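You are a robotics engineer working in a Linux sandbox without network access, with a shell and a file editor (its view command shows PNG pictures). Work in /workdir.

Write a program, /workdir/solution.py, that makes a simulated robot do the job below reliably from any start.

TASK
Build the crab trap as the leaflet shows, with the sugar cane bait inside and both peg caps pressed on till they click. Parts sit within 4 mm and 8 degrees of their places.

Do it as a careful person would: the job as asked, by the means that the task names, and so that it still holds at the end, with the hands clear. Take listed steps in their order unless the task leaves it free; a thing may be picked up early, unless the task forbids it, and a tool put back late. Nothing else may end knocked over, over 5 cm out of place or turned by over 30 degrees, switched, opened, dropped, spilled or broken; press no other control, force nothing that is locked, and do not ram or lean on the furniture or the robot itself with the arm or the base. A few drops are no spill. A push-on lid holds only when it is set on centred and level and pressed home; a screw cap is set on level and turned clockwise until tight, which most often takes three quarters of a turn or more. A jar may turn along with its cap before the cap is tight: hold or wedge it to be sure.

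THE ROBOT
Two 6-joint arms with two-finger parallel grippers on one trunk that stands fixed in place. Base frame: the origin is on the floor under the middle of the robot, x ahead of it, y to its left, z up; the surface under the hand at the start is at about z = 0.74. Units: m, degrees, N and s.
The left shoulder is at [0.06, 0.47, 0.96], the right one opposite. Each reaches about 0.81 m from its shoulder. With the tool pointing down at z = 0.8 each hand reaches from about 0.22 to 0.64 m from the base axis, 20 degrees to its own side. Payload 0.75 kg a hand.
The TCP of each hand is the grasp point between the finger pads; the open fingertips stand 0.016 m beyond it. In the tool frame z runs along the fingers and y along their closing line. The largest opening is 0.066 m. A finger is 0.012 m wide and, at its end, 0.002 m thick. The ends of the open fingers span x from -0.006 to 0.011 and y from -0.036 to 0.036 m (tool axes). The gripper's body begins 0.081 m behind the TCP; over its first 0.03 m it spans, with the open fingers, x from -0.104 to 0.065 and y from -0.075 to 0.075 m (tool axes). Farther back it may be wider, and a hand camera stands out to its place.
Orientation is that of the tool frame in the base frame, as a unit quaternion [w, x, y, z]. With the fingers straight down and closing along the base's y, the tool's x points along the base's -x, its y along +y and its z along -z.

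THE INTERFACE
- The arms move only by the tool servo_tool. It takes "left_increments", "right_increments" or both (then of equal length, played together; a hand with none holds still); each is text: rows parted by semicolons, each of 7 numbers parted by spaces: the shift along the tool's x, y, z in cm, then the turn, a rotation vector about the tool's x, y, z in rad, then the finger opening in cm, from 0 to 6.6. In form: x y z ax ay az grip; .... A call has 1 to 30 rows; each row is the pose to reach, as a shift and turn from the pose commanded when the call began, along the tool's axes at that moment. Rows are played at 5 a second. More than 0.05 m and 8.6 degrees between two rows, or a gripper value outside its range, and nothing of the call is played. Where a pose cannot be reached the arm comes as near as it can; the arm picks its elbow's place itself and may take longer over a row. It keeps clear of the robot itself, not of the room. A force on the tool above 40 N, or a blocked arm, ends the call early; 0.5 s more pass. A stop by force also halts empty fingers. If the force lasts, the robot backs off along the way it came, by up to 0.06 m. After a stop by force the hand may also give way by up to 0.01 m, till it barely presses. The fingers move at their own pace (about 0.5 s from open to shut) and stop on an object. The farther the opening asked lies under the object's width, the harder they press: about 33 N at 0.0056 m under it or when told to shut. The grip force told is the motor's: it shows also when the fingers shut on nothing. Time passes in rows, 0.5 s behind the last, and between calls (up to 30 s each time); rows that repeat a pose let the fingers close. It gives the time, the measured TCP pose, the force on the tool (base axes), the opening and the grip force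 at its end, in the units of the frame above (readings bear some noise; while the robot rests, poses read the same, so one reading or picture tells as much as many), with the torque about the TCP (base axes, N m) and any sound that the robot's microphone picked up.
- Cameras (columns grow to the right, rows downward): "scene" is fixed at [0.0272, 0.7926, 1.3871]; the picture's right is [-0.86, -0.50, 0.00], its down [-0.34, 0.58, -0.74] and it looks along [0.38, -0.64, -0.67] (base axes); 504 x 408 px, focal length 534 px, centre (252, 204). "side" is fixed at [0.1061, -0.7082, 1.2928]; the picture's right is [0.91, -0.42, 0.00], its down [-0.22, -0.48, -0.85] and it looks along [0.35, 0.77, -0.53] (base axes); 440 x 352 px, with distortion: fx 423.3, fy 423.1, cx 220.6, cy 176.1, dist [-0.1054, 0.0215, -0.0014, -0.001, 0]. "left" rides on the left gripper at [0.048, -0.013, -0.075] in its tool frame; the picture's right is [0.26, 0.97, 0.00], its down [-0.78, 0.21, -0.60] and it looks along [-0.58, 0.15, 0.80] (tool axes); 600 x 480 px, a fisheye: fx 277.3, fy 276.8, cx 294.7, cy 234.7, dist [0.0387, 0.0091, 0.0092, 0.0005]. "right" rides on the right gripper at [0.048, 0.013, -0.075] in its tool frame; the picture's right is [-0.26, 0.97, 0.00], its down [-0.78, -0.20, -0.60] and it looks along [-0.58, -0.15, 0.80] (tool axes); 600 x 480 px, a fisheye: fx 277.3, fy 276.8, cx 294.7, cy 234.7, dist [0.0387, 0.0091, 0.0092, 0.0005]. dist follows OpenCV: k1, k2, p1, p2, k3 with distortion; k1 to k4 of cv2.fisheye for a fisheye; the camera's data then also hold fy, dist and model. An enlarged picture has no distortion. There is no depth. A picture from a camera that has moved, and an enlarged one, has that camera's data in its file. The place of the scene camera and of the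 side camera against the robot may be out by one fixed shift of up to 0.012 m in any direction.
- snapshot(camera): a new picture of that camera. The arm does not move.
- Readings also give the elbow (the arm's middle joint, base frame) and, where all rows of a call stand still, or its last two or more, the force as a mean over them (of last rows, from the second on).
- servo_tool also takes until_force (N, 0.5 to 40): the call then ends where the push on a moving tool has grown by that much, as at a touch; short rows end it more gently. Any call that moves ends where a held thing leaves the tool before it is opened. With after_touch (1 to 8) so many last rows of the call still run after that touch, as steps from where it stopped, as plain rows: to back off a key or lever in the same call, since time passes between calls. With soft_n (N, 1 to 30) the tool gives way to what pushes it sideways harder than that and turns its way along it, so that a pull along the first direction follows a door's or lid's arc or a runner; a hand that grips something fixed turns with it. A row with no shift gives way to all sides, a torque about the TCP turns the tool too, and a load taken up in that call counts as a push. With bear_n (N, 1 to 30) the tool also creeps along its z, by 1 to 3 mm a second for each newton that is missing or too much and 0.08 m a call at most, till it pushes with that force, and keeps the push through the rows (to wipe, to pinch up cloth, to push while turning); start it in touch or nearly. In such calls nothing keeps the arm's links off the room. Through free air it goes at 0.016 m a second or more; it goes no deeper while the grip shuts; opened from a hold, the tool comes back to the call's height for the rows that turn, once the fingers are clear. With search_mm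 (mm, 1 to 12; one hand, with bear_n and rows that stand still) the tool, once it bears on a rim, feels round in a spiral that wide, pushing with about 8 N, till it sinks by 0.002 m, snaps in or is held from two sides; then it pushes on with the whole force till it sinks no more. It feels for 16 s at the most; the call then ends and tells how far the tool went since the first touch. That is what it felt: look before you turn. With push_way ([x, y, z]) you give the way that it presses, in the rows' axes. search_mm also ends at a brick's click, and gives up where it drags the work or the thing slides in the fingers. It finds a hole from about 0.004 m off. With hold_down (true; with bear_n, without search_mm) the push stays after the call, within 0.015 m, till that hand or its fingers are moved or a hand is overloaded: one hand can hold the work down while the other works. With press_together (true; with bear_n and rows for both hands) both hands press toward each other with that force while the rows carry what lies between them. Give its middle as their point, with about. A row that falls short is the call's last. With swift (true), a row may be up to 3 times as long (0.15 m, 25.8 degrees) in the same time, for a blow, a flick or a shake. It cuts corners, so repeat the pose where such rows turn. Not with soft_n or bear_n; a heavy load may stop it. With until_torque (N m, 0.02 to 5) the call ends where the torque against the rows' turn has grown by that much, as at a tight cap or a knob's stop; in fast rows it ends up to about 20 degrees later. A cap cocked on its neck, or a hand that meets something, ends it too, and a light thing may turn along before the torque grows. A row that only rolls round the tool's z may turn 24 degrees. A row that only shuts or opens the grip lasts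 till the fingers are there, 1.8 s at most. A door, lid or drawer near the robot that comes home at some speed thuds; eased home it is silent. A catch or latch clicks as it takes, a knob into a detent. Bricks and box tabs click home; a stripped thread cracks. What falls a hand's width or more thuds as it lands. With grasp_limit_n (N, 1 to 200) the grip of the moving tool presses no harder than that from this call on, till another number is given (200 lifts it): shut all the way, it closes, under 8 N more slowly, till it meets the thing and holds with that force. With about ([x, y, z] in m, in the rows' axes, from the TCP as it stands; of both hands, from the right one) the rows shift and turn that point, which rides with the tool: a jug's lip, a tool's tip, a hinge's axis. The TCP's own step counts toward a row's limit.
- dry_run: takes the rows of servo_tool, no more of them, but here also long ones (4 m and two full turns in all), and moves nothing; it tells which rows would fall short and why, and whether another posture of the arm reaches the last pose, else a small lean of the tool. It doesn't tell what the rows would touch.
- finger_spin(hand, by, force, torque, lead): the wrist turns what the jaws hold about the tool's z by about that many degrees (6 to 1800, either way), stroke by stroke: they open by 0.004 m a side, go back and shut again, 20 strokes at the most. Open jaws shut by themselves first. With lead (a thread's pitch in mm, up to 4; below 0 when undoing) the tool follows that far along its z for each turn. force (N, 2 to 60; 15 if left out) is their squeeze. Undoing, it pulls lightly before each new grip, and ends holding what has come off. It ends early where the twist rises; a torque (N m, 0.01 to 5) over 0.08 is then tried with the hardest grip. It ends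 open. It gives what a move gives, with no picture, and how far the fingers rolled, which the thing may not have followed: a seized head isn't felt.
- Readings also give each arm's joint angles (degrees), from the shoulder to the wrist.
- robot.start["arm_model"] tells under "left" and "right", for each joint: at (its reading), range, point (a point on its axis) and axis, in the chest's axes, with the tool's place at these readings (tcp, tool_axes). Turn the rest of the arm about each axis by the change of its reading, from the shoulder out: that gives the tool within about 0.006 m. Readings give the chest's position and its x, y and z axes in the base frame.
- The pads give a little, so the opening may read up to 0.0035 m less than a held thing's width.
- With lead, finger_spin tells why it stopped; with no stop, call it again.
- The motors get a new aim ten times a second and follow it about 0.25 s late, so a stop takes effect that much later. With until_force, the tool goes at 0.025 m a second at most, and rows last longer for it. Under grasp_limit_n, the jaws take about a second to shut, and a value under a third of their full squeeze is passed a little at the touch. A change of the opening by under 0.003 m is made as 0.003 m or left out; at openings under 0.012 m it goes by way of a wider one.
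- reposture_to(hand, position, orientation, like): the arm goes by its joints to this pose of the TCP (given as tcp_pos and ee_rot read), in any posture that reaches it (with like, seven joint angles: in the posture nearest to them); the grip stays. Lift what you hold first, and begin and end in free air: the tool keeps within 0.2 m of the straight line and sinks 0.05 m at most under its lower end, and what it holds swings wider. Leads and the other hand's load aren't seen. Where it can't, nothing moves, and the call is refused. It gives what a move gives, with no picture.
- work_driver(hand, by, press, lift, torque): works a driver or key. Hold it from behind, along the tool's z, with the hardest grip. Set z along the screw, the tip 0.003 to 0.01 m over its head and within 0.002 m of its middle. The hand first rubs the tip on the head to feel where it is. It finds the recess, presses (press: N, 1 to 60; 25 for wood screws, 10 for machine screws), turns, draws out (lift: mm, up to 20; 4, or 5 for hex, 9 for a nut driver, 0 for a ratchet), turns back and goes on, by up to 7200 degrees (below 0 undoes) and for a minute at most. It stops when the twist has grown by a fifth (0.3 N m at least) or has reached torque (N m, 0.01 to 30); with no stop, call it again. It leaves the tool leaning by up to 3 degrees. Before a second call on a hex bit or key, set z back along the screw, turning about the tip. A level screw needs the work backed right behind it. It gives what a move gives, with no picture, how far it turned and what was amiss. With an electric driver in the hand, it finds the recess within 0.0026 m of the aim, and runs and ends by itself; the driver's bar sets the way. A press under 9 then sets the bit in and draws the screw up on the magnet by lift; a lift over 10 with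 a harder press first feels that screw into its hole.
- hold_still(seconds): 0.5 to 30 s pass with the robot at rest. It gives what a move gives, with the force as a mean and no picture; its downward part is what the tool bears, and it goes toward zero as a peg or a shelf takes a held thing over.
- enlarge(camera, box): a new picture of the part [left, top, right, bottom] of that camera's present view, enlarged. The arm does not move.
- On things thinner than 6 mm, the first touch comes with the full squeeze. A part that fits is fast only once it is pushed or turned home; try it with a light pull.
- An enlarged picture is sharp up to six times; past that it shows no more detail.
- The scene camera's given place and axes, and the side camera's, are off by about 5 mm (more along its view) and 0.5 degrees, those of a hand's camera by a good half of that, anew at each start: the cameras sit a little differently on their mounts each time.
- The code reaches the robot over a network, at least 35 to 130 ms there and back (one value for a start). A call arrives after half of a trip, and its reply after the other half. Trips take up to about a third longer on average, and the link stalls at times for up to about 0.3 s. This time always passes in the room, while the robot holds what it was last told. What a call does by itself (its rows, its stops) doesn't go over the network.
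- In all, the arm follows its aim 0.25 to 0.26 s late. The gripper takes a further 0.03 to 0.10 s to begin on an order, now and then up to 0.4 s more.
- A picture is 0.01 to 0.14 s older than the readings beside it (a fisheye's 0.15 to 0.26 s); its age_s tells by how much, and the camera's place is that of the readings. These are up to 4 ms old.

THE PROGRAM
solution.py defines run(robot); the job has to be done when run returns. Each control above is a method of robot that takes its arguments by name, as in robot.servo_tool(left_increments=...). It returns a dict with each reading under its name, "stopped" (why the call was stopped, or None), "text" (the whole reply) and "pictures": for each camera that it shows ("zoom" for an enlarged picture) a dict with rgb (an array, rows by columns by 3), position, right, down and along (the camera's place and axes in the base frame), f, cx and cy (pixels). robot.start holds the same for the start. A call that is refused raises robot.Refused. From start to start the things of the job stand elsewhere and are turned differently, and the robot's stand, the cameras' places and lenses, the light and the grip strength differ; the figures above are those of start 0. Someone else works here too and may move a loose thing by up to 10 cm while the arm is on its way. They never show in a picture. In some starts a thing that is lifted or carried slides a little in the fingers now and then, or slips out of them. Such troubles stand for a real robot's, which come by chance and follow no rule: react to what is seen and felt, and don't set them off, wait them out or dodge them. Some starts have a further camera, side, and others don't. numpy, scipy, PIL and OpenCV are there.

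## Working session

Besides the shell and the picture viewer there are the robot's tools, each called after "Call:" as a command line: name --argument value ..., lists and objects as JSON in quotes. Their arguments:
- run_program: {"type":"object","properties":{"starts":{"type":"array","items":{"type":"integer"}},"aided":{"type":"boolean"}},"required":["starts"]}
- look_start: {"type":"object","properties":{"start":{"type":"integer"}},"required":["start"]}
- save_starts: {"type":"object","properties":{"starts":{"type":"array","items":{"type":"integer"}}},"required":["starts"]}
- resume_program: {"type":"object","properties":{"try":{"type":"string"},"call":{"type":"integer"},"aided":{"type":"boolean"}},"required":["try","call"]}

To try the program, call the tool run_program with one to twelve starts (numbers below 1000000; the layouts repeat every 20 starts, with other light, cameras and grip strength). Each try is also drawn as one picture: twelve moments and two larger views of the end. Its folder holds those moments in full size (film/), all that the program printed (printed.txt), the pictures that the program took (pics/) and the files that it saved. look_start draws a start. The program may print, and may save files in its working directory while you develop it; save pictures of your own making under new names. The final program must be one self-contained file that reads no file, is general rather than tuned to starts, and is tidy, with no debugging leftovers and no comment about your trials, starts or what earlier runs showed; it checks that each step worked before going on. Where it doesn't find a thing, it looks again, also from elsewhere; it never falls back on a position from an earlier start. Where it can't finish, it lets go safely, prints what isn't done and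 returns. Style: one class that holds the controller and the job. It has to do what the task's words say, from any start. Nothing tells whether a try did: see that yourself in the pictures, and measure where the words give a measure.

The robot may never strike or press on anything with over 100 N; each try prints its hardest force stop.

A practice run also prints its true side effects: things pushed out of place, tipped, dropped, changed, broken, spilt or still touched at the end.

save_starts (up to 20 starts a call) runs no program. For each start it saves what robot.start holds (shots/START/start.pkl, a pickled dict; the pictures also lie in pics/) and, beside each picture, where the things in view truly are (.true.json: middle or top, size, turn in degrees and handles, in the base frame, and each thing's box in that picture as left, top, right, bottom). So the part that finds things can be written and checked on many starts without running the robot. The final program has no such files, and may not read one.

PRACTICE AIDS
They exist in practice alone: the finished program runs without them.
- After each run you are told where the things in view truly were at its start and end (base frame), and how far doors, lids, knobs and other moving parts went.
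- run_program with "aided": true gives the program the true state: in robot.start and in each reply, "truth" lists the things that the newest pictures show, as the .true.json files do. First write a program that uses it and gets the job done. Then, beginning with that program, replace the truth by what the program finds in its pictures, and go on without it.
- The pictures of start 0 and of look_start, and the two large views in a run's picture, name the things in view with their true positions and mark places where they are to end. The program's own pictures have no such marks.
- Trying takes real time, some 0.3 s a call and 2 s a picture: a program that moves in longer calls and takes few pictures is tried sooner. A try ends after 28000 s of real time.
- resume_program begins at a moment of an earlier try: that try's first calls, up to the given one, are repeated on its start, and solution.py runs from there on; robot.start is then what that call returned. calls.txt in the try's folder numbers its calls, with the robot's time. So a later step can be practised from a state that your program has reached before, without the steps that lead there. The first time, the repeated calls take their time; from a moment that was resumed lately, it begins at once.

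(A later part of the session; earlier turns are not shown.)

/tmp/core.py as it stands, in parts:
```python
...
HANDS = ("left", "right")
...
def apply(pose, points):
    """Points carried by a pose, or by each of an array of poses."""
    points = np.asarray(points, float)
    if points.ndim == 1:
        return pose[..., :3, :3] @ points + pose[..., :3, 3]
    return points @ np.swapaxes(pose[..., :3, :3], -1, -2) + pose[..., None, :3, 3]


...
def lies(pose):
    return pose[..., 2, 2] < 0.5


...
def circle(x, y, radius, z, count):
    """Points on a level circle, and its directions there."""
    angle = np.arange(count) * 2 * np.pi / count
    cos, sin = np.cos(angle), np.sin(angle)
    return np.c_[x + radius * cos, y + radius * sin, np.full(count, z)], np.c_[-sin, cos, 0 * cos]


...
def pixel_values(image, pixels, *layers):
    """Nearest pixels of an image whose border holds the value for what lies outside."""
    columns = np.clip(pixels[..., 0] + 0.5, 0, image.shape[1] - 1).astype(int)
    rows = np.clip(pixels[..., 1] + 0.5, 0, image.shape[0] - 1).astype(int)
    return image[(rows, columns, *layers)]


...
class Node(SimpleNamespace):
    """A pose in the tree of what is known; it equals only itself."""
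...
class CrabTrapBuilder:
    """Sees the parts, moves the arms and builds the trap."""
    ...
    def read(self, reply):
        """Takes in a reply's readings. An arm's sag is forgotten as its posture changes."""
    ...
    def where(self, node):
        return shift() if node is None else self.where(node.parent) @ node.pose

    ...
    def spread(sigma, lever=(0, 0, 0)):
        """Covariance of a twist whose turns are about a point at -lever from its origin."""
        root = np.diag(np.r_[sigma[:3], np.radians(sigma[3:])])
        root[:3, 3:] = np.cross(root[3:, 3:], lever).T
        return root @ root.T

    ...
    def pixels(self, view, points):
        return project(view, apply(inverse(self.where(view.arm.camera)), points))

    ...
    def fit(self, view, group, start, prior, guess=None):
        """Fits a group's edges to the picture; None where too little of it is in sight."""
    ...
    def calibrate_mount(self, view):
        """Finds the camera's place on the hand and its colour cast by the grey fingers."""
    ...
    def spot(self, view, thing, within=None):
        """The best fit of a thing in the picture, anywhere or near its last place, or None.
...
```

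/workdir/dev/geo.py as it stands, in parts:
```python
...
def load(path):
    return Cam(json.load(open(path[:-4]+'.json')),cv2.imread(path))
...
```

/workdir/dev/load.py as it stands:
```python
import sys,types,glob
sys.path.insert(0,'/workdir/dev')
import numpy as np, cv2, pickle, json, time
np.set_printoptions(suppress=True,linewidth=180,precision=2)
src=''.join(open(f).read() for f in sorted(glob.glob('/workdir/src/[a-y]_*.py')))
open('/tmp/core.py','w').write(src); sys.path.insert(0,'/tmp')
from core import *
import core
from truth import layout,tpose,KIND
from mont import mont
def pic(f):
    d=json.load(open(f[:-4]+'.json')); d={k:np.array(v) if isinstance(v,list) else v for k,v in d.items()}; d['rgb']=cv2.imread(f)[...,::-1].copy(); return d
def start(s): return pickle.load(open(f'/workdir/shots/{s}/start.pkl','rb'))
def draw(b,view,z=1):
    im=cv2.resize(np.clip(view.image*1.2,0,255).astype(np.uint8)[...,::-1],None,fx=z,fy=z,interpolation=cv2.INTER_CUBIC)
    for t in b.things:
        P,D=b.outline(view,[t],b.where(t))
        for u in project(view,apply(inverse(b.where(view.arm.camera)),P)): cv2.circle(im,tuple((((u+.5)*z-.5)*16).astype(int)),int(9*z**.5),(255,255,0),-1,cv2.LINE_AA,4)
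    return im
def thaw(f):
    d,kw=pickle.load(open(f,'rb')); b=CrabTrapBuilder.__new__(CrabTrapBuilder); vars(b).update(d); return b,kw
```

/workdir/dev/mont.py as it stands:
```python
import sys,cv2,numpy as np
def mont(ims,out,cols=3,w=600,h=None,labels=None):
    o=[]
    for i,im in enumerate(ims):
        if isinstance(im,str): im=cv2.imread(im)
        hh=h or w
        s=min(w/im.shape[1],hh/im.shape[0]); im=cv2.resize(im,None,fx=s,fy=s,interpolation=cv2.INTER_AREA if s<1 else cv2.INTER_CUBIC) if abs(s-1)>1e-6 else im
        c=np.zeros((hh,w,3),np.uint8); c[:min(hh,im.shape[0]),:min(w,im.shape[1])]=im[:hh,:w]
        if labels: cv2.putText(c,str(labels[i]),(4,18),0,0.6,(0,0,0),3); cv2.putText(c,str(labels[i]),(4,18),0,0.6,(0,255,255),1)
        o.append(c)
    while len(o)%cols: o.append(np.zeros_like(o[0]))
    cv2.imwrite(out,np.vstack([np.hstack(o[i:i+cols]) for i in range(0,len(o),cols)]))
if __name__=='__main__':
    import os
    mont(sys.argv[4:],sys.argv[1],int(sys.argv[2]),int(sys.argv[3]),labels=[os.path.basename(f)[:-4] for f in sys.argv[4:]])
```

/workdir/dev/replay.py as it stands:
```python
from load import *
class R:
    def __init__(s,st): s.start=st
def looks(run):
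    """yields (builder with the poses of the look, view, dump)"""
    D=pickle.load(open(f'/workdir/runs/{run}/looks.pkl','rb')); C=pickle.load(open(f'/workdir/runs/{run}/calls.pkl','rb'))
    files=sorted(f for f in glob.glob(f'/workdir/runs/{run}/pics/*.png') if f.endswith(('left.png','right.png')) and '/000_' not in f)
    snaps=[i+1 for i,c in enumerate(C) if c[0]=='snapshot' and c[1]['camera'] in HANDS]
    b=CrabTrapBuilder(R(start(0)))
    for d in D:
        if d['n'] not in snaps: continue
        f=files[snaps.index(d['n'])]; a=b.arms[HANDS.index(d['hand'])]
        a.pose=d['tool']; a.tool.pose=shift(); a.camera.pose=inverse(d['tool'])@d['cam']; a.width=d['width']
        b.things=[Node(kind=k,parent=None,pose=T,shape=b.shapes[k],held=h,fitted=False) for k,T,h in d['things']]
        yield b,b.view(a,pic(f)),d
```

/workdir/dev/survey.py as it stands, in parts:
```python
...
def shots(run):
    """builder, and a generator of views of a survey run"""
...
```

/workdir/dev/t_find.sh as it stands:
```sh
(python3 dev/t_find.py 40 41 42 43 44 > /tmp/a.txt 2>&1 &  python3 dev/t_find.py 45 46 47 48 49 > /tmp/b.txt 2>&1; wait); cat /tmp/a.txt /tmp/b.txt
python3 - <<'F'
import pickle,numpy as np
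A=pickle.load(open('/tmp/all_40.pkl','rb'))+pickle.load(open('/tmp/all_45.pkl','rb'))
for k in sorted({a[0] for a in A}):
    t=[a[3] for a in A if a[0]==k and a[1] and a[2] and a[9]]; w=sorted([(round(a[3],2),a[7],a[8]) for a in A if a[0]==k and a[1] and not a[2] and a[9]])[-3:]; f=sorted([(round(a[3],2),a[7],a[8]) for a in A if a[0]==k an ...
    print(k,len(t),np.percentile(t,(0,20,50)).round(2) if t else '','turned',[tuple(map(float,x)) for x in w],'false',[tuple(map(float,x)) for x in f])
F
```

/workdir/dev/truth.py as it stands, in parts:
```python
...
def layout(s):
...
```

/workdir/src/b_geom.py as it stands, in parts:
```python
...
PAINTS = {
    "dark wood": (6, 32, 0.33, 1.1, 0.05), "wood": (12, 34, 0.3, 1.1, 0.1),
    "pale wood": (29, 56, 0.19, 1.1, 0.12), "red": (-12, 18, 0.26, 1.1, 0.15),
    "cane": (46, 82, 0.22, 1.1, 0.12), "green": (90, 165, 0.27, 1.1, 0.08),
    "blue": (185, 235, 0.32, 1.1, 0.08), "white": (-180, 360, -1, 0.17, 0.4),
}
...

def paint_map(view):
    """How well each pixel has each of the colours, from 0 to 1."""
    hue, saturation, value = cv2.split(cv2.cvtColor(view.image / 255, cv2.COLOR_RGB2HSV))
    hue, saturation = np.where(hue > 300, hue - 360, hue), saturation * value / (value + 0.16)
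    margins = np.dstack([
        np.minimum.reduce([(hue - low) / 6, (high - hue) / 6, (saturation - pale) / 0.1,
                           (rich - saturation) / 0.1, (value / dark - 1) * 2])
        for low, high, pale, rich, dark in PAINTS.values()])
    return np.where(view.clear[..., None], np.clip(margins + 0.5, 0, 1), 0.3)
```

```bash
cd /workdir; cat dev/survey.py | head -30; cat > dev/t_bait.py <<'E'
from replay import *
from survey import shots
ims=[]; labs=[]
def add(b,v,T,lab):
    t=Node(kind='bait',shape=b.shapes['bait'],parent=None,pose=T); b.things=[x for x in b.things if x.kind!='bait']
    c=b.pixels(v,apply(T,(0,0,25)))
    if not(35<c[0]<565 and 20<c[1]<400 and v.clear[int(c[1]),int(c[0])]): return
    f=b.fit(v,[t],T,b.spread((9,9,.1,.1,.1,.1)))
    if not f: return
    c=b.pixels(v,apply(f.pose,(0,0,25))); top=pixel_values(v.image,b.pixels(v,apply(f.pose,circle(0,0,5,40,10)[0]))); 
    h=cv2.cvtColor((np.median(top,0)/255).astype(np.float32)[None,None],cv2.COLOR_RGB2HSV)[0,0]
    ims.append(np.clip(cv2.getRectSubPix(v.image,(64,64),tuple(map(float,c)))*1.2,0,255).astype(np.uint8)[...,::-1]); labs.append('%s %d %.2f'%(lab,h[0],h[1]))
    return True
for s in range(40,50):
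    b,views,_=shots('018_start%d'%s); T=[T for k,T,u in layout(s) if k=='bait'][0]; n=0
    for v in views:
        b.read(dict(b.reply))
        if n<2 and add(b,v,T,str(s)): n+=1
for run in ('020_start0','020_start2','022_start3','022_start8','022_start13','021_start13'):
    s=int(run.split('start')[1]); T=[T for k,T,u in layout(s) if k=='bait'][0]; n=0
    for b,v,d in looks(run):
        if d['n']>(30 if s==13 else 16): break
        if n<(6 if s==13 else 3) and add(b,v,T,str(s)): n+=1
mont(ims,'/tmp/a.png',10,150,labels=labs)
E
python3 dev/t_bait.py
```

```text
from load import *
import os
class R:
    def __init__(s,st): s.start=st
def shots(run):
    """builder, and a generator of views of a survey run"""
    d=f'/workdir/runs/{run}'; s=int(run.split('start')[1]); st=pickle.load(open(f'/workdir/shots/{s}/start.pkl','rb'))
    C=pickle.load(open(d+'/calls.pkl','rb')); files=sorted(f for f in glob.glob(d+'/pics/*.png') if f.endswith(('left.png','right.png')) and '/000_' not in f)
    b=CrabTrapBuilder(R(st))
    for a in b.arms: b.calibrate_mount(b.view(a,st['pictures'][a.hand]))
    def views():
        i=0
        for name,kw,r in C:
            if name!='snapshot': b.read(r)
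            if name=='snapshot' and kw['camera'] in HANDS:
                yield b.view(b.arms[HANDS.index(kw['camera'])],pic(files[i])); i+=1
    return b,views(),s
```

View /tmp/a.png

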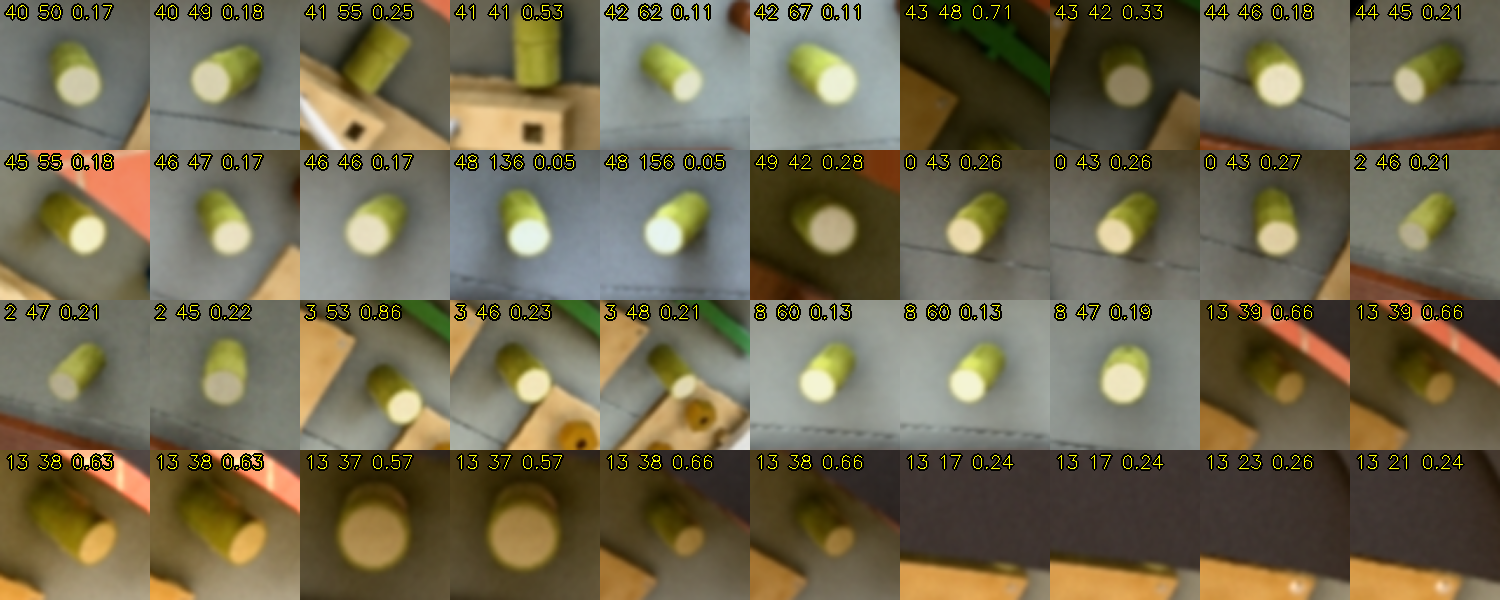

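```bash
cd /workdir; python3 - <<'E'
import re
p='src/b_geom.py'; s=open(p).read()
old=s[s.index('def paint_map(view):'):]
new='''def paint_map(view):
    """How well each pixel has each of the colours, from 0 to 1.

    The cane's cut end takes on the tint of any shade, and is told by standing out brightly.
    """
    hue, saturation, value = cv2.split(cv2.cvtColor(view.image / 255, cv2.COLOR_RGB2HSV))
    hue, saturation = np.where(hue > 300, hue - 360, hue), saturation * value / (value + 0.16)
    margins = np.dstack([
        np.minimum.reduce([(hue - low) / 6, (high - hue) / 6, (saturation - pale) / 0.1,
                           (rich - saturation) / 0.1, (value / dark - 1) * 2])
        for low, high, pale, rich, dark in PAINTS.values()])
    ground = cv2.blur(value, (91, 91)), cv2.medianBlur(cv2.convertScaleAbs(value, alpha=128), 41) / 128
    cut_end = np.minimum.reduce([(hue - 33) / 6, (170 - hue) / 6,
                                 (value / (np.minimum(*ground) + 0.01) - 1.2) / 0.2])
    cane = margins[..., list(PAINTS).index("cane")]
    np.maximum(cane, np.minimum(cut_end, 0.1), out=cane)
    return np.where(view.clear[..., None], np.clip(margins + 0.5, 0, 1), 0.3)


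'''
open(p,'w').write(s.replace(old,new))
E
cat > /tmp/t.py <<'E'
import sys; sys.path.insert(0,'/workdir/dev')
from replay import *
ims=[]
st=start(13); b0=CrabTrapBuilder(R(st))
for a in b0.arms: b0.calibrate_mount(b0.view(a,st['pictures'][a.hand]))
print([a.cast for a in b0.arms])
import replay
orig=CrabTrapBuilder.view
def view(s,a,p=None): a.cast=b0.arms[HANDS.index(a.hand)].cast; return orig(s,a,p)
CrabTrapBuilder.view=view
for b,v,d in looks('022_start13'):
    if d['n']>55: break
    out=[]; b.note=lambda tag,*a: out.extend('%.2f/%d%s %s'%(f.merit,f.count,'L'*int(lies(f.place)),f.place[:2,3].round()) for f in a[2][:3]) if tag=='spot' else None
    b.covariance*=0.05
    f=b.spot(v,Node(kind='bait',shape=b.shapes['bait'])); b.covariance*=20; print(d['n'],bool(f),out)
    if d['n'] in (15,17,21): ims+= [draw(b,v),cv2.cvtColor((v.paints[...,4]*255).astype(np.uint8),cv2.COLOR_GRAY2BGR)]
mont(ims,'/tmp/a.png',2,500,400)
E
python3 /tmp/t.py
```

```text
[array([1.07, 1.  , 0.9 ], dtype=float32), array([1.06, 1.  , 0.93], dtype=float32)]Traceback (most recent call last):
  File "/tmp/t.py", line 15, in <module>
    f=b.spot(v,Node(kind='bait',shape=b.shapes['bait'])); b.covariance*=20; print(d['n'],bool(f),out)
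  File "/tmp/core.py", line 1063, in spot
    weigh(self.likely_places(view, thing, within), 4)
          ~~~~~~~~~~~~~~~~~~^^^^^^^^^^^^^^^^^^^^^
  File "/tmp/core.py", line 1012, in likely_places
    poses = self.grounded(thing, poses[near])
  File "/tmp/core.py", line 990, in grounded
    heights = self.heights(other for other in self.things
                           if other is not thing and not other.parent)
  File "/tmp/core.py", line 938, in heights
    tray, corner = self.all("tray")[0].pose, BENCH[::2]
                   ~~~~~~~~~~~~~~~~^^^
IndexError: list index out of range
```

View /tmp/a.png

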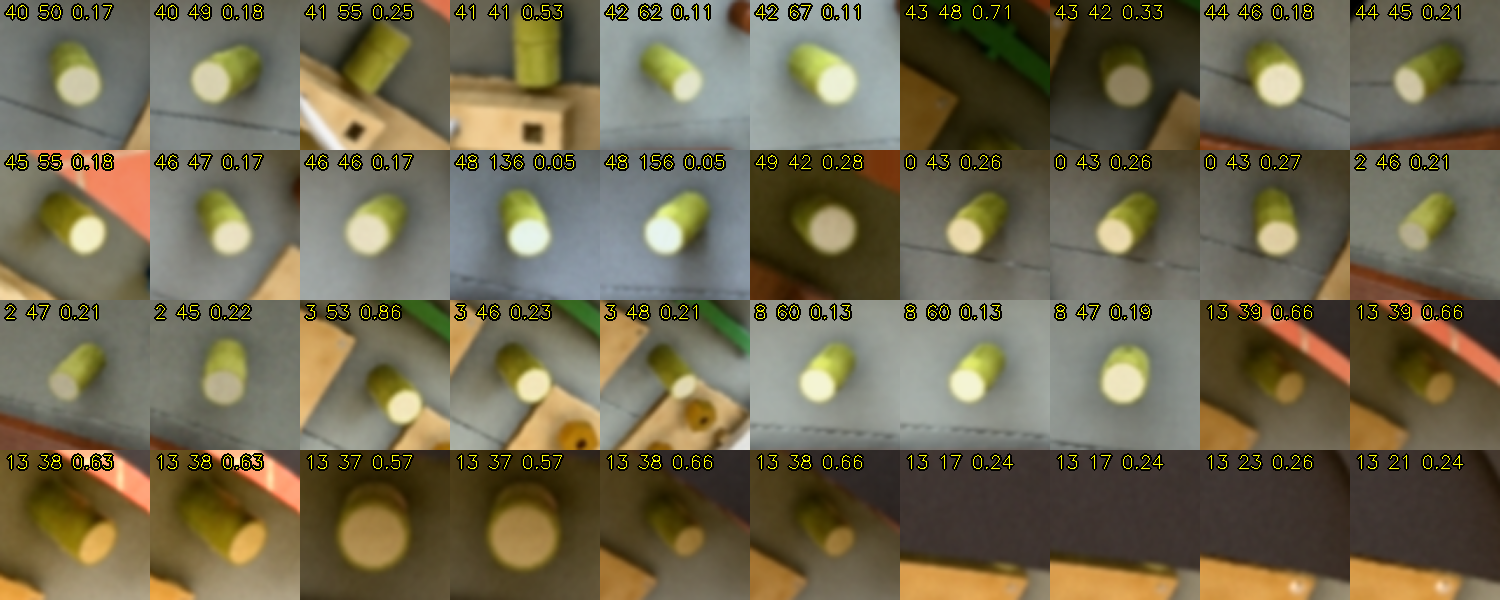

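```bash
cd /workdir; sed -i "s/    if d\['n'\]>55: break/    if d['n']>55: break\n    if not b.all('tray'): continue/" /tmp/t.py; python3 /tmp/t.py
```

```text
[array([1.07, 1.  , 0.9 ], dtype=float32), array([1.06, 1.  , 0.93], dtype=float32)]
5 False ['0.58/13L [211. 426.]', '0.56/16L [222. 387.]', '0.54/14L [207. 424.]']
7 False ['0.82/21 [215. 409.]', '0.82/21 [215. 410.]', '0.82/21 [215. 410.]']
7 False ['0.82/21 [214. 409.]', '0.81/21 [214. 410.]', '0.67/21L [218. 429.]']
10 False []
10 False []
13 True ['0.85/32 [213. 409.]', '0.85/32 [213. 407.]', '0.85/32 [213. 407.]']
13 True ['0.86/32 [213. 407.]', '0.85/32 [213. 409.]', '0.85/32 [213. 407.]']
15 False ['0.80/34 [216. 410.]', '0.80/34 [217. 410.]', '0.79/35 [215. 410.]']
15 False ['0.80/34 [216. 410.]', '0.79/34 [217. 410.]', '0.79/35 [215. 410.]']
17 True ['0.90/21 [215. 410.]', '0.90/21 [215. 410.]', '0.88/21 [216. 411.]']
17 True ['0.90/21 [215. 410.]', '0.90/21 [215. 410.]', '0.89/21 [216. 411.]']
19 False ['0.81/25 [216. 407.]', '0.81/25 [216. 406.]', '0.81/25 [216. 407.]']
19 False ['0.81/25 [216. 406.]', '0.81/25 [216. 407.]', '0.81/25 [216. 407.]']
21 False ['0.85/33 [216. 410.]', '0.84/34 [215. 410.]', '0.82/35 [215. 410.]']
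21 False ['0.85/33 [216. 410.]', '0.84/34 [215. 410.]', '0.82/35 [215. 410.]']
24 False []
24 False []
27 False ['0.85/27L [318. 432.]', '0.83/28L [319. 433.]', '0.80/29L [319. 434.]']
27 False ['0.85/27L [318. 432.]', '0.83/28L [319. 433.]', '0.79/29L [319. 434.]']
29 False ['0.69/36L [319. 207.]', '0.69/35L [319. 206.]', '0.68/35L [319. 206.]']
29 False ['0.69/35L [319. 206.]', '0.67/36L [359. 206.]', '0.66/35L [319. 206.]']
32 False []
32 False []
34 False []
34 False []
37 False []
37 False []
39 False []
39 False []
41 False ['0.83/22 [215. 408.]', '0.82/22 [215. 408.]', '0.82/22 [215. 408.]']
41 False ['0.83/22 [215. 408.]', '0.82/22 [215. 408.]', '0.82/22 [215. 408.]']
43 False ['0.80/21 [215. 409.]', '0.80/21 [215. 408.]', '0.80/21 [215. 408.]']
43 False ['0.80/21 [215. 409.]', '0.80/21 [215. 408.]', '0.80/21 [215. 408.]']
46 False []
46 False []
49 True ['0.95/21 [216. 410.]', '0.95/21 [216. 410.]', '0.94/20 [216. 410.]']
49 True ['0.95/21 [216. 410.]', '0.95/21 [216. 410.]', '0.94/20 [216. 410.]']
51 True ['0.91/25 [216. 407.]', '0.87/25 [216. 408.]', '0.87/25 [216. 408.]']
51 True ['0.91/25 [216. 407.]', '0.87/25 [216. 407.]', '0.87/25 [216. 407.]']
53 False ['0.80/34 [216. 409.]', '0.79/36 [215. 410.]', '0.69/34 [214. 409.]']
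53 False ['0.80/34 [216. 409.]', '0.79/36 [215. 410.]', '0.68/34 [214. 409.]']
```

```bash
cd /workdir; python3 - <<'E'
p='src/b_geom.py'; s=open(p).read()
a=s.index('    ground = cv2.blur(value'); b=s.index('    cane = margins[')
s=s[:a]+'''    ground = (cv2.medianBlur(cv2.convertScaleAbs(value, alpha=200), 61) + 2.0) / 200
    cut_end = np.minimum.reduce([(hue - 33) / 6, (170 - hue) / 6, (value / ground - 1.15) / 0.2])
'''+s[b:]
s=s.replace('np.minimum(cut_end, 0.1)','np.minimum(cut_end, 0.3)')
open(p,'w').write(s)
E
python3 /tmp/t.py | awk 'NR%2==0' | cut -c1-70; bash dev/t_find.sh 2>&1 | cut -c1-250
```

```text
5 False ['0.67/24L [355. 216.]', '0.67/26L [315. 215.]', '0.57/16L [22
7 False ['0.83/21 [214. 409.]', '0.83/21 [214. 410.]', '0.83/21 [214. 
10 False []
13 True ['0.86/32 [213. 407.]', '0.86/32 [213. 409.]', '0.85/32 [213. 
15 False ['0.83/35 [215. 410.]', '0.78/35 [215. 410.]', '0.78/35 [215.
17 True ['0.95/21 [216. 410.]', '0.94/21 [216. 410.]', '0.67/27L [272.
19 True ['0.88/25 [216. 409.]', '0.87/25 [216. 409.]', '0.76/26L [215.
21 True ['0.87/34 [216. 410.]', '0.87/34 [216. 410.]', '0.86/34 [215. 
24 False []
27 True ['0.88/27L [318. 432.]', '0.86/28L [319. 433.]', '0.83/29L [31
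29 False ['0.72/35L [319. 206.]', '0.71/36L [359. 206.]', '0.71/36L [3
32 False []
34 False []
37 False []
39 False []
41 False ['0.86/23 [215. 409.]', '0.85/22 [215. 408.]']
43 False ['0.81/22 [215. 408.]', '0.81/21 [215. 409.]', '0.81/21 [215.
46 False []
49 True ['0.98/21 [216. 410.]', '0.97/20 [216. 410.]', '0.97/21 [216. 
51 True ['0.89/25 [216. 407.]', '0.88/25 [216. 408.]', '0.88/25 [216. 
53 True ['0.86/35 [215. 410.]', '0.85/35 [215. 410.]', '0.83/36 [215. 
40 11s 4 views; tray0 fram0 roof0 leve0 stic0 rest0 bait0 cap0 cap0 rack1 boar1 boar1 door1 gril1 MISSING []
    shift [-0.26 -3.27 -0.  ] []
41 12s 4 views; tray0 fram0 roof0 leve0 stic0 rest0 bait0 cap0 rack1 boar1 boar1 door1 gril1 cap1 MISSING []
    shift [ 1.66  2.44 -0.  ] [('bait', array([7., 3., 8.]), 0, True)]
42 12s 4 views; tray0 fram0 roof0 leve0 stic0 rest0 bait0 cap0 cap0 rack1 boar1 boar2 gril2 door3 MISSING []
    shift [ 2.84  0.25 -0.  ] []
43 13s 5 views; tray0 fram0 roof0 leve0 stic0 rest0 cap0 rack1 boar1 boar1 door1 gril1 cap1 bait4 MISSING []
    shift [ 1.98 -5.71 -0.  ] []
44 12s 7 views; tray1 fram1 roof1 rack1 boar1 boar1 door1 gril1 leve1 stic1 bait1 cap1 cap1 MISSING ['rest']
    shift [10.83  5.58 -0.  ] []
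45 11s 4 views; tray0 fram0 roof0 leve0 stic0 rest0 cap0 cap0 rack1 boar1 gril1 bait1 boar2 door2 MISSING []
    shift [ 1.34 -2.87 -0.  ] []
46 11s 4 views; tray0 fram0 roof0 leve0 stic0 rest0 bait0 cap0 cap0 rack1 boar1 boar2 door2 gril2 MISSING []
    shift [ 0.09  2.01 -0.  ] []
47 16s 7 views; tray0 fram0 roof0 leve0 stic0 rack1 gril1 rest1 cap1 cap1 boar2 boar2 door3 MISSING ['bait']
    shift [ 0.97  1.35 -0.  ] []
48 15s 7 views; tray0 fram0 roof0 leve0 stic0 rest0 bait0 cap0 rack1 boar1 boar2 door2 gril2 MISSING ['cap']
    shift [ 9.68  0.07 -0.  ] [('board', array([  1., -13.,   1.]), 0, False)]
49 13s 7 views; tray4 leve4 stic4 rest4 roof5 MISSING ['frame', 'rack', 'board', 'board', 'door', 'grille', 'bait', 'cap', 'cap']
    shift [13.4   4.38 -0.  ] []
bait 18 [0.77 0.98 1.  ] turned [(0.98, 41.0, 0.0)] false [(0.74, 47.0, 4.0), (0.78, 47.0, 5.0), (0.81, 47.0, 4.0)]
board 19 [0.72 0.93 0.96] turned [] false [(0.89, 43.0, 1.0), (0.89, 43.0, 1.0), (0.89, 43.0, 1.0)]
cap 36 [0.78 1.   1.04] turned [(0.72, 48.0, 4.0), (0.83, 40.0, 3.0), (0.84, 40.0, 1.0)] false [(0.85, 49.0, 6.0), (0.87, 41.0, 1.0), (0.87, 49.0, 6.0)]
door 9 [0.81 0.92 0.98] turned [] false [(0.59, 47.0, 1.0), (0.63, 47.0, 1.0), (0.65, 47.0, 1.0)]
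frame 30 [0.65 0.82 0.88] turned [(0.83, 40.0, 0.0)] false [(0.87, 48.0, 0.0), (0.87, 48.0, 0.0), (0.87, 48.0, 0.0)]
grille 9 [0.83 0.87 0.88] turned [] false [(0.7, 48.0, 2.0), (0.74, 40.0, 1.0), (0.76, 43.0, 1.0)]
lever 24 [0.81 0.96 1.05] turned [] false [(0.88, 48.0, 1.0), (0.89, 48.0, 1.0), (0.93, 43.0, 4.0)]
rack 9 [0.78 0.8  0.84] turned [] false [(0.69, 48.0, 1.0), (0.7, 49.0, 6.0), (0.71, 49.0, 6.0)]
rest 13 [0.89 0.93 0.99] turned [] false [(0.73, 42.0, 1.0), (0.75, 41.0, 1.0), (0.76, 41.0, 1.0)]
roof 22 [0.82 0.9  0.94] turned [] false [(0.77, 42.0, 0.0), (0.79, 44.0, 1.0), (0.79, 44.0, 1.0)]
stick 24 [0.88 0.94 0.97] turned [] false []
tray 12 [0.73 0.8  0.84] turned [] false [(0.72, 49.0, 2.0), (0.73, 43.0, 0.0)]
```

```bash
cd /workdir; python3 - <<'E'
p='src/b_geom.py'; s=open(p).read()
a=s.index('    ground = (cv2.medianBlur'); b=s.index('    cut_end = ')
s=s[:a]+'''    ground = 0.01 + np.maximum(*(cv2.morphologyEx(value, cv2.MORPH_OPEN, np.ones(line, np.uint8))
                                 for line in ((1, 49), (49, 1))))
'''+s[b:]
s=s.replace("and is told by standing out brightly","and is told as a small bright spot")
open(p,'w').write(s)
E
python3 /tmp/t.py | awk 'NR%2==0' | cut -c1-70; bash dev/t_find.sh 2>&1 | cut -c1-250 | grep -i "bait .*false\|MISSING \['"
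```

```text
5 False ['0.57/16L [222. 387.]', '0.54/14L [207. 424.]']
7 False ['0.83/21 [214. 409.]', '0.83/21 [214. 410.]', '0.82/21 [214. 
10 False []
13 True ['0.86/32 [213. 409.]', '0.85/31 [214. 413.]', '0.85/32 [213. 
15 False ['0.83/35 [215. 410.]', '0.78/35 [215. 410.]', '0.78/35 [215.
17 True ['0.95/21 [215. 410.]', '0.94/21 [216. 410.]', '0.94/21 [216. 
19 True ['0.88/25 [216. 409.]', '0.87/25 [216. 409.]', '0.85/25 [216. 
21 True ['0.88/34 [216. 410.]', '0.88/34 [216. 410.]', '0.86/34 [215. 
24 False []
27 False ['0.67/18L [348. 376.]', '0.63/17L [349. 365.]', '0.60/12 [34
29 False ['0.76/17L [349. 368.]']
32 False []
34 False []
37 False []
39 False []
41 False ['0.86/23 [215. 409.]', '0.86/23 [215. 409.]', '0.86/22 [215.
43 False ['0.81/21 [215. 409.]', '0.81/21 [215. 409.]', '0.81/21 [215.
46 False []
49 True ['0.98/21 [216. 411.]', '0.98/21 [216. 410.]', '0.98/21 [216. 
51 True ['0.88/25 [216. 408.]', '0.88/25 [216. 407.]', '0.88/25 [216. 
53 True ['0.85/35 [215. 410.]', '0.85/35 [215. 410.]', '0.83/36 [215. 
43 13s 7 views; tray0 fram0 roof0 leve0 stic0 rest0 cap0 rack1 boar1 boar1 door1 gril1 cap1 MISSING ['bait']
44 11s 7 views; tray1 fram1 roof1 rack1 boar1 boar1 door1 gril1 leve1 stic1 bait1 cap1 cap1 MISSING ['rest']
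47 12s 7 views; tray0 fram0 roof0 leve0 stic0 rack1 gril1 rest1 cap1 cap1 boar2 boar2 door3 MISSING ['bait']
48 14s 7 views; tray0 fram0 roof0 leve0 stic0 rest0 bait0 cap0 rack1 boar1 boar2 door2 gril2 MISSING ['cap']
49 11s 7 views; tray4 leve4 stic4 rest4 roof5 MISSING ['frame', 'rack', 'board', 'board', 'door', 'grille', 'bait', 'cap', 'cap']
bait 18 [0.84 0.98 1.  ] turned [(0.74, 43.0, 0.0), (0.97, 41.0, 0.0)] false [(0.73, 43.0, 1.0), (0.73, 47.0, 1.0), (0.74, 48.0, 0.0)]
```

```bash
cd /workdir; python3 dev/sum.py 022 1 | cut -c1-200;  python3 dev/sum.py 022 8 | cut -c1-200; grep -v '^$' runs/022_start3/printed.txt | sed 's/  */ /g' | awk -F'[][]' '$2>=176 && $2<=203' | cut -c1-200
```

```text
== 022_start1
   [5] SURVEY missing ['rack', 'board', 'board', 'door', 'grille', 'cap']
   [7] SURVEY missing ['door', 'grille']
   [10] SURVEY missing []
   [10] FOUND all near truth
   [10] ASIDE bait left [261.4 440.3] 7.14
   [26] ASIDE bait left [276.5 -60.3] 10.97
42 bait r1 r6 ok
   [68] ROUTE 21 [292.3 -62.8] -93.76
   [77]   dragged [368 58] 133 astray 27 twist 4.7 [-0.6 -0.2] F [12 -13 -3]
   [79]   dragged [384 56] 142 astray 53 twist 16.1 [-3.9 -0.6] F [-14 13 2]
   [83] ROUTE 18 [287.3 -40] -90.32
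   [91]   dragged [384 65] 149 astray 41 twist 7.2 [0 0.6] F [12 -12 0]
   [95] ROUTE 17 [287.5 -54.9] -90.61
   [103]   dragged [381 51] 160 astray 26 twist 4.3 [-0.4 -0.1] F [3 14 0]
   [105]   dragged [387 32] 172 astray 43 twist 13.2 [-0.1 -2.2] F [2 8 -3]
   [109] ROUTE 13 [290.9 -52.7] -91.55
   [117]   dragged [381 41] -179 astray 40 twist 7.2 [0.3 1] F [15 -7 -3]
   [121] ROUTE 14 [285.2 -66.7] -91.08
   [129]   dragged [380 20] -166 astray 16 twist 1.8 [0.3 0.1] F [5 13 -2]
   [131]   dragged [386 7] -156 astray 46 twist 10.1 [0.4 -0.1] F [5 12 -2]
   [135] ROUTE 9 [289.9 -65.6] -92.28
   [143]   dragged [361 5] -143 astray 16 twist 2.6 [-0.4 0.6] F [12 -5 -4]
   [145]   dragged [334 -24] -126 astray 12 twist 4.7 [-0.4 1.1] F [8 -5 -3]
   [147]   dragged [309 -41] -109 astray 6 twist 5.0 [-0.2 1.3] F [4 -4 -3]
   [149]   dragged [288 -64] -91 astray 5 twist 3.9 [0 1.4] F [-4 11 1]
153 board r1 r6 r7 ok
191 board r2 r7 r7 ok
232 grille r2 {236 trap 94 0.56/1.0/13} r6
   [252] REVIEW roof [-2.1 -3.7 -0.1 0 0 0] 0.95
   [252] REVIEW cap [-0.2 -3.3 0 0 0 0] 1.02
   [254] REVIEW roof [2.9 4.2 0 0 0 0] 0.91
 r8 ok
273 roof l2 r7 ok
303 cap l3 r8 p6 snap p12 ok
335 cap l3 r7 p6 p12 snap p18 ok
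367 door r4 r7 ok
398 rest l1 r7 ok
425 lever l2 r5 ok
453 stick l3 r7 r6 ok
   The crab trap is built.
   CPU 99
== 022_start8
   [5] SURVEY missing ['rack', 'board', 'board', 'door', 'grille', 'cap']
   [7] SURVEY missing ['door', 'grille', 'cap']
   [10] SURVEY missing ['cap']
   [13] SURVEY missing []
   [13] FOUND frame [-10 6 0] 1 tilt 0/0 | roof [-12 2 0] -0 tilt 0/0 | lever [-11 2 0] 0 tilt 0/0 | stick [-10 2 -1] 0 tilt 0/0 | rest [-9 3 0] 0 tilt 0/0 | bait [-9 4 0] 0
13 bait l1 took [1.1 0.5 -1.2 0.1 0.1 5.7] r6 ok
   [39] ROUTE 20 [339.1 47.1] -92.46
   [47]   dragged [506 147] -80 astray 23 twist -3.0 [0.3 -0.7] F [13 -3 -4]
   [49]   dragged [477 136] -82 astray 15 twist -4.5 [0.3 -1] F [13 -4 -5]
   [51]   dragged [453 135] -82 astray 13 twist -5.6 [0.3 -1.4] F [12 -4 -5]
   [53]   dragged [426 135] -83 astray 9 twist -6.0 [0.3 -1.7] F [11 -3 -4]
   [55]   dragged [403 135] -83 astray 9 twist -6.1 [0.1 -1.9] F [11 -4 -3]
   [57]   dragged [375 123] -85 astray 5 twist -4.5 [0 -2.1] F [10 -4 -4]
   [59]   dragged [361 112] -91 astray 15 twist -4.2 [0.2 -2.1] F [-6 10 4]
   [61]   dragged [342 90] -94 astray 11 twist -0.7 [0.2 -1.7] F [-6 13 7]
   [63]   dragged [341 58] -94 astray 6 twist 1.1 [0.3 -1.3] F [-8 13 5]
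   [65]   dragged [339 48] -93 astray 3 twist 2.1 [0.5 -1.1] F [-5 12 3]
69 board r1 r7 r7 ok
108 board r7
   [115] ! servo_tool  stopped in row 7 (right hand): the held thing left the tool; the commanded pose is now the measured one
   [115] TROUBLE the right arm was stopped: stopped in row 7 (right hand): the held thing left the tool; the commanded pose is now the measured one
   [120] REVIEW board [-3.3 4.2 8 0 0 0] 1.00
120 board r3 r7 r7 ok
   [163] ROUTE 19 [434.6 84] 10.64
   [171]   dragged [345 69] -95 astray 10 twist 0.3 [-0.2 0] F [4 -11 -4]
   [173]   dragged [346 93] -94 astray 8 twist 0.4 [-0.4 -0.1] F [4 -11 -3]
   [175]   dragged [351 117] -89 astray 20 twist 2.6 [-0.9 -0.2] F [4 -9 -4]
 {177 trap 678 0.27/0.5/3!!}
   [177]   dragged [351 114] -88 astray 85 twist 20.3 [-0.5 1.3] F [7 -3 -4]
   [181] ROUTE 18 [338.4 -86.8] -88.47
   [188]   dragged [360 103] -93 astray 23 twist -2.4 [2.2 0] F [-6 13 6]
   [190]   dragged [359 75] -94 astray 16 twist -3.5 [2.7 0.2] F [-4 12 4]
   [192]   dragged [358 45] -95 astray 12 twist -4.2 [3 0.1] F [-5 12 2]
   [194]   dragged [358 23] -95 astray 11 twist -4.7 [3.4 0.1] F [-6 14 3]
   [196]   dragged [344 -2] -88 astray 6 twist -3.6 [4 0.4] F [-4 14 4]
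   [198]   dragged [345 -27] -88 astray 8 twist -2.9 [4.6 0.6] F [-6 15 3]
   [200]   dragged [346 -50] -88 astray 9 twist -2.7 [5.1 0.6] F [-5 15 1]
   [202]   dragged [347 -74] -87 astray 11 twist -2.8 [5.6 0.4] F [-6 15 1]
   [204]   dragged [347 -82] -86 astray 14 twist -3.3 [6.2 0.3] F [-5 16 2]
   [208] ROUTE 1 [346.7 -81.5] -86.32
208 grille r7
   [219] REVIEW cap [1.2 -7.9 0 0 0 0] 0.99
   [221] REVIEW rest [1.4 -5.1 0 0 0 -0.1] 1.01
 r6 r6 ok
250 roof l2 {262 trap 37 0.53/1.0/0} r8 ok
282 cap l3
   [285] REVIEW cap [0.3 -8.9 10.4 -1.2 1.2 1.2] 0.88
   [285] TROUBLE the cap stands otherwise than it seemed
287 cap l4 r5 p6 snap p12 ok
   [315] ASIDE cap left [524.6 554.3] 7.11
   [329] ASIDE cap left [544.5 530.5] 11.31
343 cap l3 r6 snap p6 ok
371 door r4 r7 slid[0.8 6.2 -0.2] ok
401 rest l2 r7 ok
430 lever l4 r6 ok
459 stick l3 r8 r6 ok
   The crab trap is built.
   CPU 98
[177] LOOK r trap 750 0.76/0.6/1 frame 431 0.75/0.6/2 
[177] PLACED board [True, True] [0.1 0.2 0 0.2 -0.1 -0.1] err [-0.1 -0.3 0.5] 242s
[177] WAY grille right 1 grip [-3 0 73] [0 0 -1]
[179] LOOK r trap 328 0.63/1.0/7 frame 312 0.62/1.0/6 
[181] LOOK r trap 203 0.35/1.0/2!! frame 196 0.33/1.0/1!! 
[183] took [-0.9 0.4 0.1 0.2 -0.2 0.1]
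[184] travel right try 399 lack 31.3 [16 22.1]
[184] TROUBLE the right arm has no free way
[188] LOOK l trap 618 0.77/0.9/1 frame 315 0.73/0.9/1 <frame 0.89/616 0.81/557> 
[191] LOOK r trap 726 0.77/0.9/2 frame 452 0.75/0.9/1 grille 95 0.77/0.7/2 | slid [-0.3 0.3 -0.1] err [0.5 0.7 -0.7]
[191] off [-1.3 1.5 120.1 0.4 0.2 0.1]
[193] LOOK r trap 743 0.76/0.8/0 frame 477 0.75/0.8/2 grille 95 0.78/0.7/0 | slid [-0.3 0.3 -0.1] err [1.1 -0.3 -1.6]
[193] off [0.2 -0.7 107 -0.2 -0.1 0.2]
[195] rub 1.7 [0 1] at [-0.1 0 0.5] F [-1 -3 1]
[196] rub 0.4 [0 -1] at [-0.3 -1.6 -1.5] F [4 9 1]
[197] rub -0.9 [0 1] at [0 1.3 -2] F [4 11 -1]
[198] rub -2.2 [0 -1] at [-0.7 -1.4 -4] F [4 10 -1]
[199] rub -3.5 [0 1.5] at [0.2 1.6 -1.6] F [-3 -8 0]
[200] rub -4.8 [0 -0.5] at [0.2 -0.5 -5] F [0 1 3]
[201] LOOK r trap 739 0.76/0.8/4 frame 466 0.74/0.8/6 grille 95 0.77/0.7/0 | slid [-0.3 0.3 0] err [-0.1 -1 -2.7]
[201] off [0.5 0.1 95.2 0 -0.2 0.1]
[203] LOOK r trap 698 0.75/0.8/6 frame 408 0.74/0.8/18 grille 95 0.77/0.7/0 | slid [-0.3 0.3 -0.2] err [1 0.5 -1.6]
[203] off [-0.8 -1.5 83 -0.1 0.1 0]
```

```bash
cd /workdir; grep -v '^$' runs/022_start8/printed.txt | sed 's/  */ /g' | awk -F'[][]' '($2>=108 && $2<=127)||($2>=173 && $2<=182)||($2>=282 && $2<=292)||($2>=315 && $2<=346)' | cut -c1-200; python3 - <<'E'
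import pickle
L=pickle.load(open('/workdir/runs/022_start8/calls.pkl','rb'))
for i in (113,114,115,116,117):
    n,kw,o=L[i-1]; print(i,n,o.get('time'),o.get('right_tcp_pos'),o.get('right_width'),o.get('heard'),len(kw.get('right_increments','').split(';')))
E
python3 dev/mont.py /tmp/a.png 3 620 runs/022_start8/look_0{120,175,177,181,285,287}.jpg
```

```text
[108] LOOK r trap 712 0.71/0.9/1 frame 510 0.73/0.9/1 
[108] PLACED board [True, True] [0 -0.8 0.1 0 0.3 -0.1] err [-0.1 0.4 0.4] 164s
[108] WAY board right 7 grip [1 0 67] [0.26 0 -0.97]
[111] LOOK r trap 70 0.67/1.0/2 frame 70 0.69/1.0/1 rack 542 0.77/0.8/58!! 
[113] LOOK r trap 41 0.66/1.0/0 frame 41 0.66/1.0/1 rack 419 0.73/0.9/63!! 
[114] took [-0.9 0.7 -2.4 0.1 0 -0.2]
[115] ! servo_tool stopped in row 7 (right hand): the held thing left the tool; the commanded pose is now the measured one
[115] TROUBLE the right arm was stopped: stopped in row 7 (right hand): the held thing left the tool; the commanded pose is now the measured one
[120] REVIEW board [-3.3 4.2 8 0 0 0] 1.00
[120] LOOK r <board 1.00/103 0.99/103> 
[120] WAY board right 3 grip [-59 0 66] [0 0 -1]
[122] LOOK r trap 291 0.71/1.0/1 frame 266 0.71/1.0/3 
[124] LOOK r trap 215 0.69/1.0/14 frame 212 0.57/1.0/0 
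[125] took [1.1 0.1 -0.6 -0.2 0.2 -0.2]
[173] LOOK l trap 603 0.75/0.8/0 frame 521 0.75/0.8/1 board 12 0.37/1.0/0!! 
[173] dragged [346 93] -94 astray 8 twist 0.4 [-0.4 -0.1] F [4 -11 -3]
[175] LOOK l trap 599 0.76/0.8/1 frame 516 0.75/0.8/0 
[175] dragged [351 117] -89 astray 20 twist 2.6 [-0.9 -0.2] F [4 -9 -4]
[177] LOOK l trap 678 0.27/0.5/3!! (w 663 0.26/5) frame 494 0.31/0.5/4!! rack 163 0.37/0.2/1!! board 76 0.36/0.8/0!! <frame 0.86/434 0.76/310> 
[177] dragged [351 114] -88 astray 85 twist 20.3 [-0.5 1.3] F [7 -3 -4]
[181] LOOK l trap 566 0.72/0.8/2 frame 400 0.73/0.8/1 
[181] ROUTE 18 [338.4 -86.8] -88.47
[282] LOOK l trap 458 0.76/1.0/9 frame 105 0.72/1.0/1 
[282] PLACED roof [True, True] [-0.3 0.9 0.2 -0.2 -0.1 0] err [-0.1 -0.8 -0.4] 428s
[282] WAY cap left 3 grip [1 3 20] [0 0 -1]
[285] REVIEW cap [0.3 -8.9 10.4 -1.2 1.2 1.2] 0.88
[285] LOOK l cap 39 0.50/0.7/1 (w 39 0.50/0) <cap 0.88/45L 0.87/44L> 
[285] TROUBLE the cap stands otherwise than it seemed
[287] WAY cap left 4 grip [0 -1 21] [0.13 -0.22 -0.97]
[290] LOOK l (w 42 0.77/2) <cap 1.02/42 1.02/42> 
[292] LOOK l 
[315] LOOK l trap 348 0.76/1.0/0 frame 57 0.75/1.0/0 cap 42 0.65/0.9/0 (w 27 0.67/0) 
[315] PLACED cap [True, True] [-0.1 -0.1 0 0 0 0] err [-0.2 -0.2 0.3] 481s
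[315] ASIDE cap left [524.6 554.3] 7.11
[317] LOOK l <cap 0.86/40L 0.86/40L> 
[319] LOOK l 
[320] took [0.4 0.5 -1.8 0.1 0.3 0.3]
[323] LOOK l cap 28 0.80/1.0/1 | slid [0 0 -0.1] err [2.8 -3.7 -0.8]
[323] off [2.3 2.4 28.4 0.2 0 -0.3]
[325] LOOK l cap 29 0.80/1.0/0 | slid [0 0 -0.3] err [1.4 -3.3 -0.8]
[325] off [1.9 0.9 0.4 0.2 -0.4 -0.2]
[329] LOOK l <cap 0.98/40L 0.98/40L> 
[329] ASIDE cap left [544.5 530.5] 11.31
[331] LOOK l <cap 0.94/43L 0.93/43L> 
[333] LOOK l 
[334] took [0.3 -1.3 0 0.2 -0.1 0.3]
[337] LOOK l cap 30 0.79/0.8/8 | slid [1.6 -0.9 -0.4] err [3.3 -1.3 0.4]
[337] off [0 -1.1 24.5 0.5 -0.1 0]
[339] LOOK l cap 29 0.80/0.9/1 | slid [1.7 -0.9 -1.9] err [3.1 -1 0.8]
[339] off [0.8 0.9 0.2 1.3 -0.2 0.1]
[343] LOOK l <cap 1.01/48 1.01/48> 
[343] WAY cap left 3 grip [0 -3 20] [0 0 -1]
[345] LOOK l <cap 1.00/39 1.00/39> 
113 snapshot None None None None 1
114 servo_tool 177.1 [0.5002, -0.1427, 0.8083] 0.0073 None 4
115 servo_tool 179.6 [0.5005, -0.1432, 0.8446] 0.0 None 7
116 servo_tool 181.0 [0.5005, -0.1432, 0.8446] 0.0121 None 3
117 servo_tool 183.8 [0.5016, -0.1414, 0.9286] 0.0121 None 11[ WARN:0@0.057] global loadsave.cpp:275 findDecoder imread_('runs/022_start8/look_0287.jpg'): can't open/read file: check file path/integrity
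Traceback (most recent call last):
  File "/workdir/dev/mont.py", line 15, in <module>
    mont(sys.argv[4:],sys.argv[1],int(sys.argv[2]),int(sys.argv[3]),labels=[os.path.basename(f)[:-4] for f in sys.argv[4:]])
    ~~~~^^^^^^^^^^^^^^^^^^^^^^^^^^^^^^^^^^^^^^^^^^^^^^^^^^^^^^^^^^^^^^^^^^^^^^^^^^^^^^^^^^^^^^^^^^^^^^^^^^^^^^^^^^^^^^^^^^^^
  File "/workdir/dev/mont.py", line 7, in mont
    s=min(w/im.shape[1],hh/im.shape[0]); im=cv2.resize(im,None,fx=s,fy=s,interpolation=cv2.INTER_AREA if s<1 else cv2.INTER_CUBIC) if abs(s-1)>1e-6 else im
            ^^^^^^^^
AttributeError: 'NoneType' object has no attribute 'shape'
```

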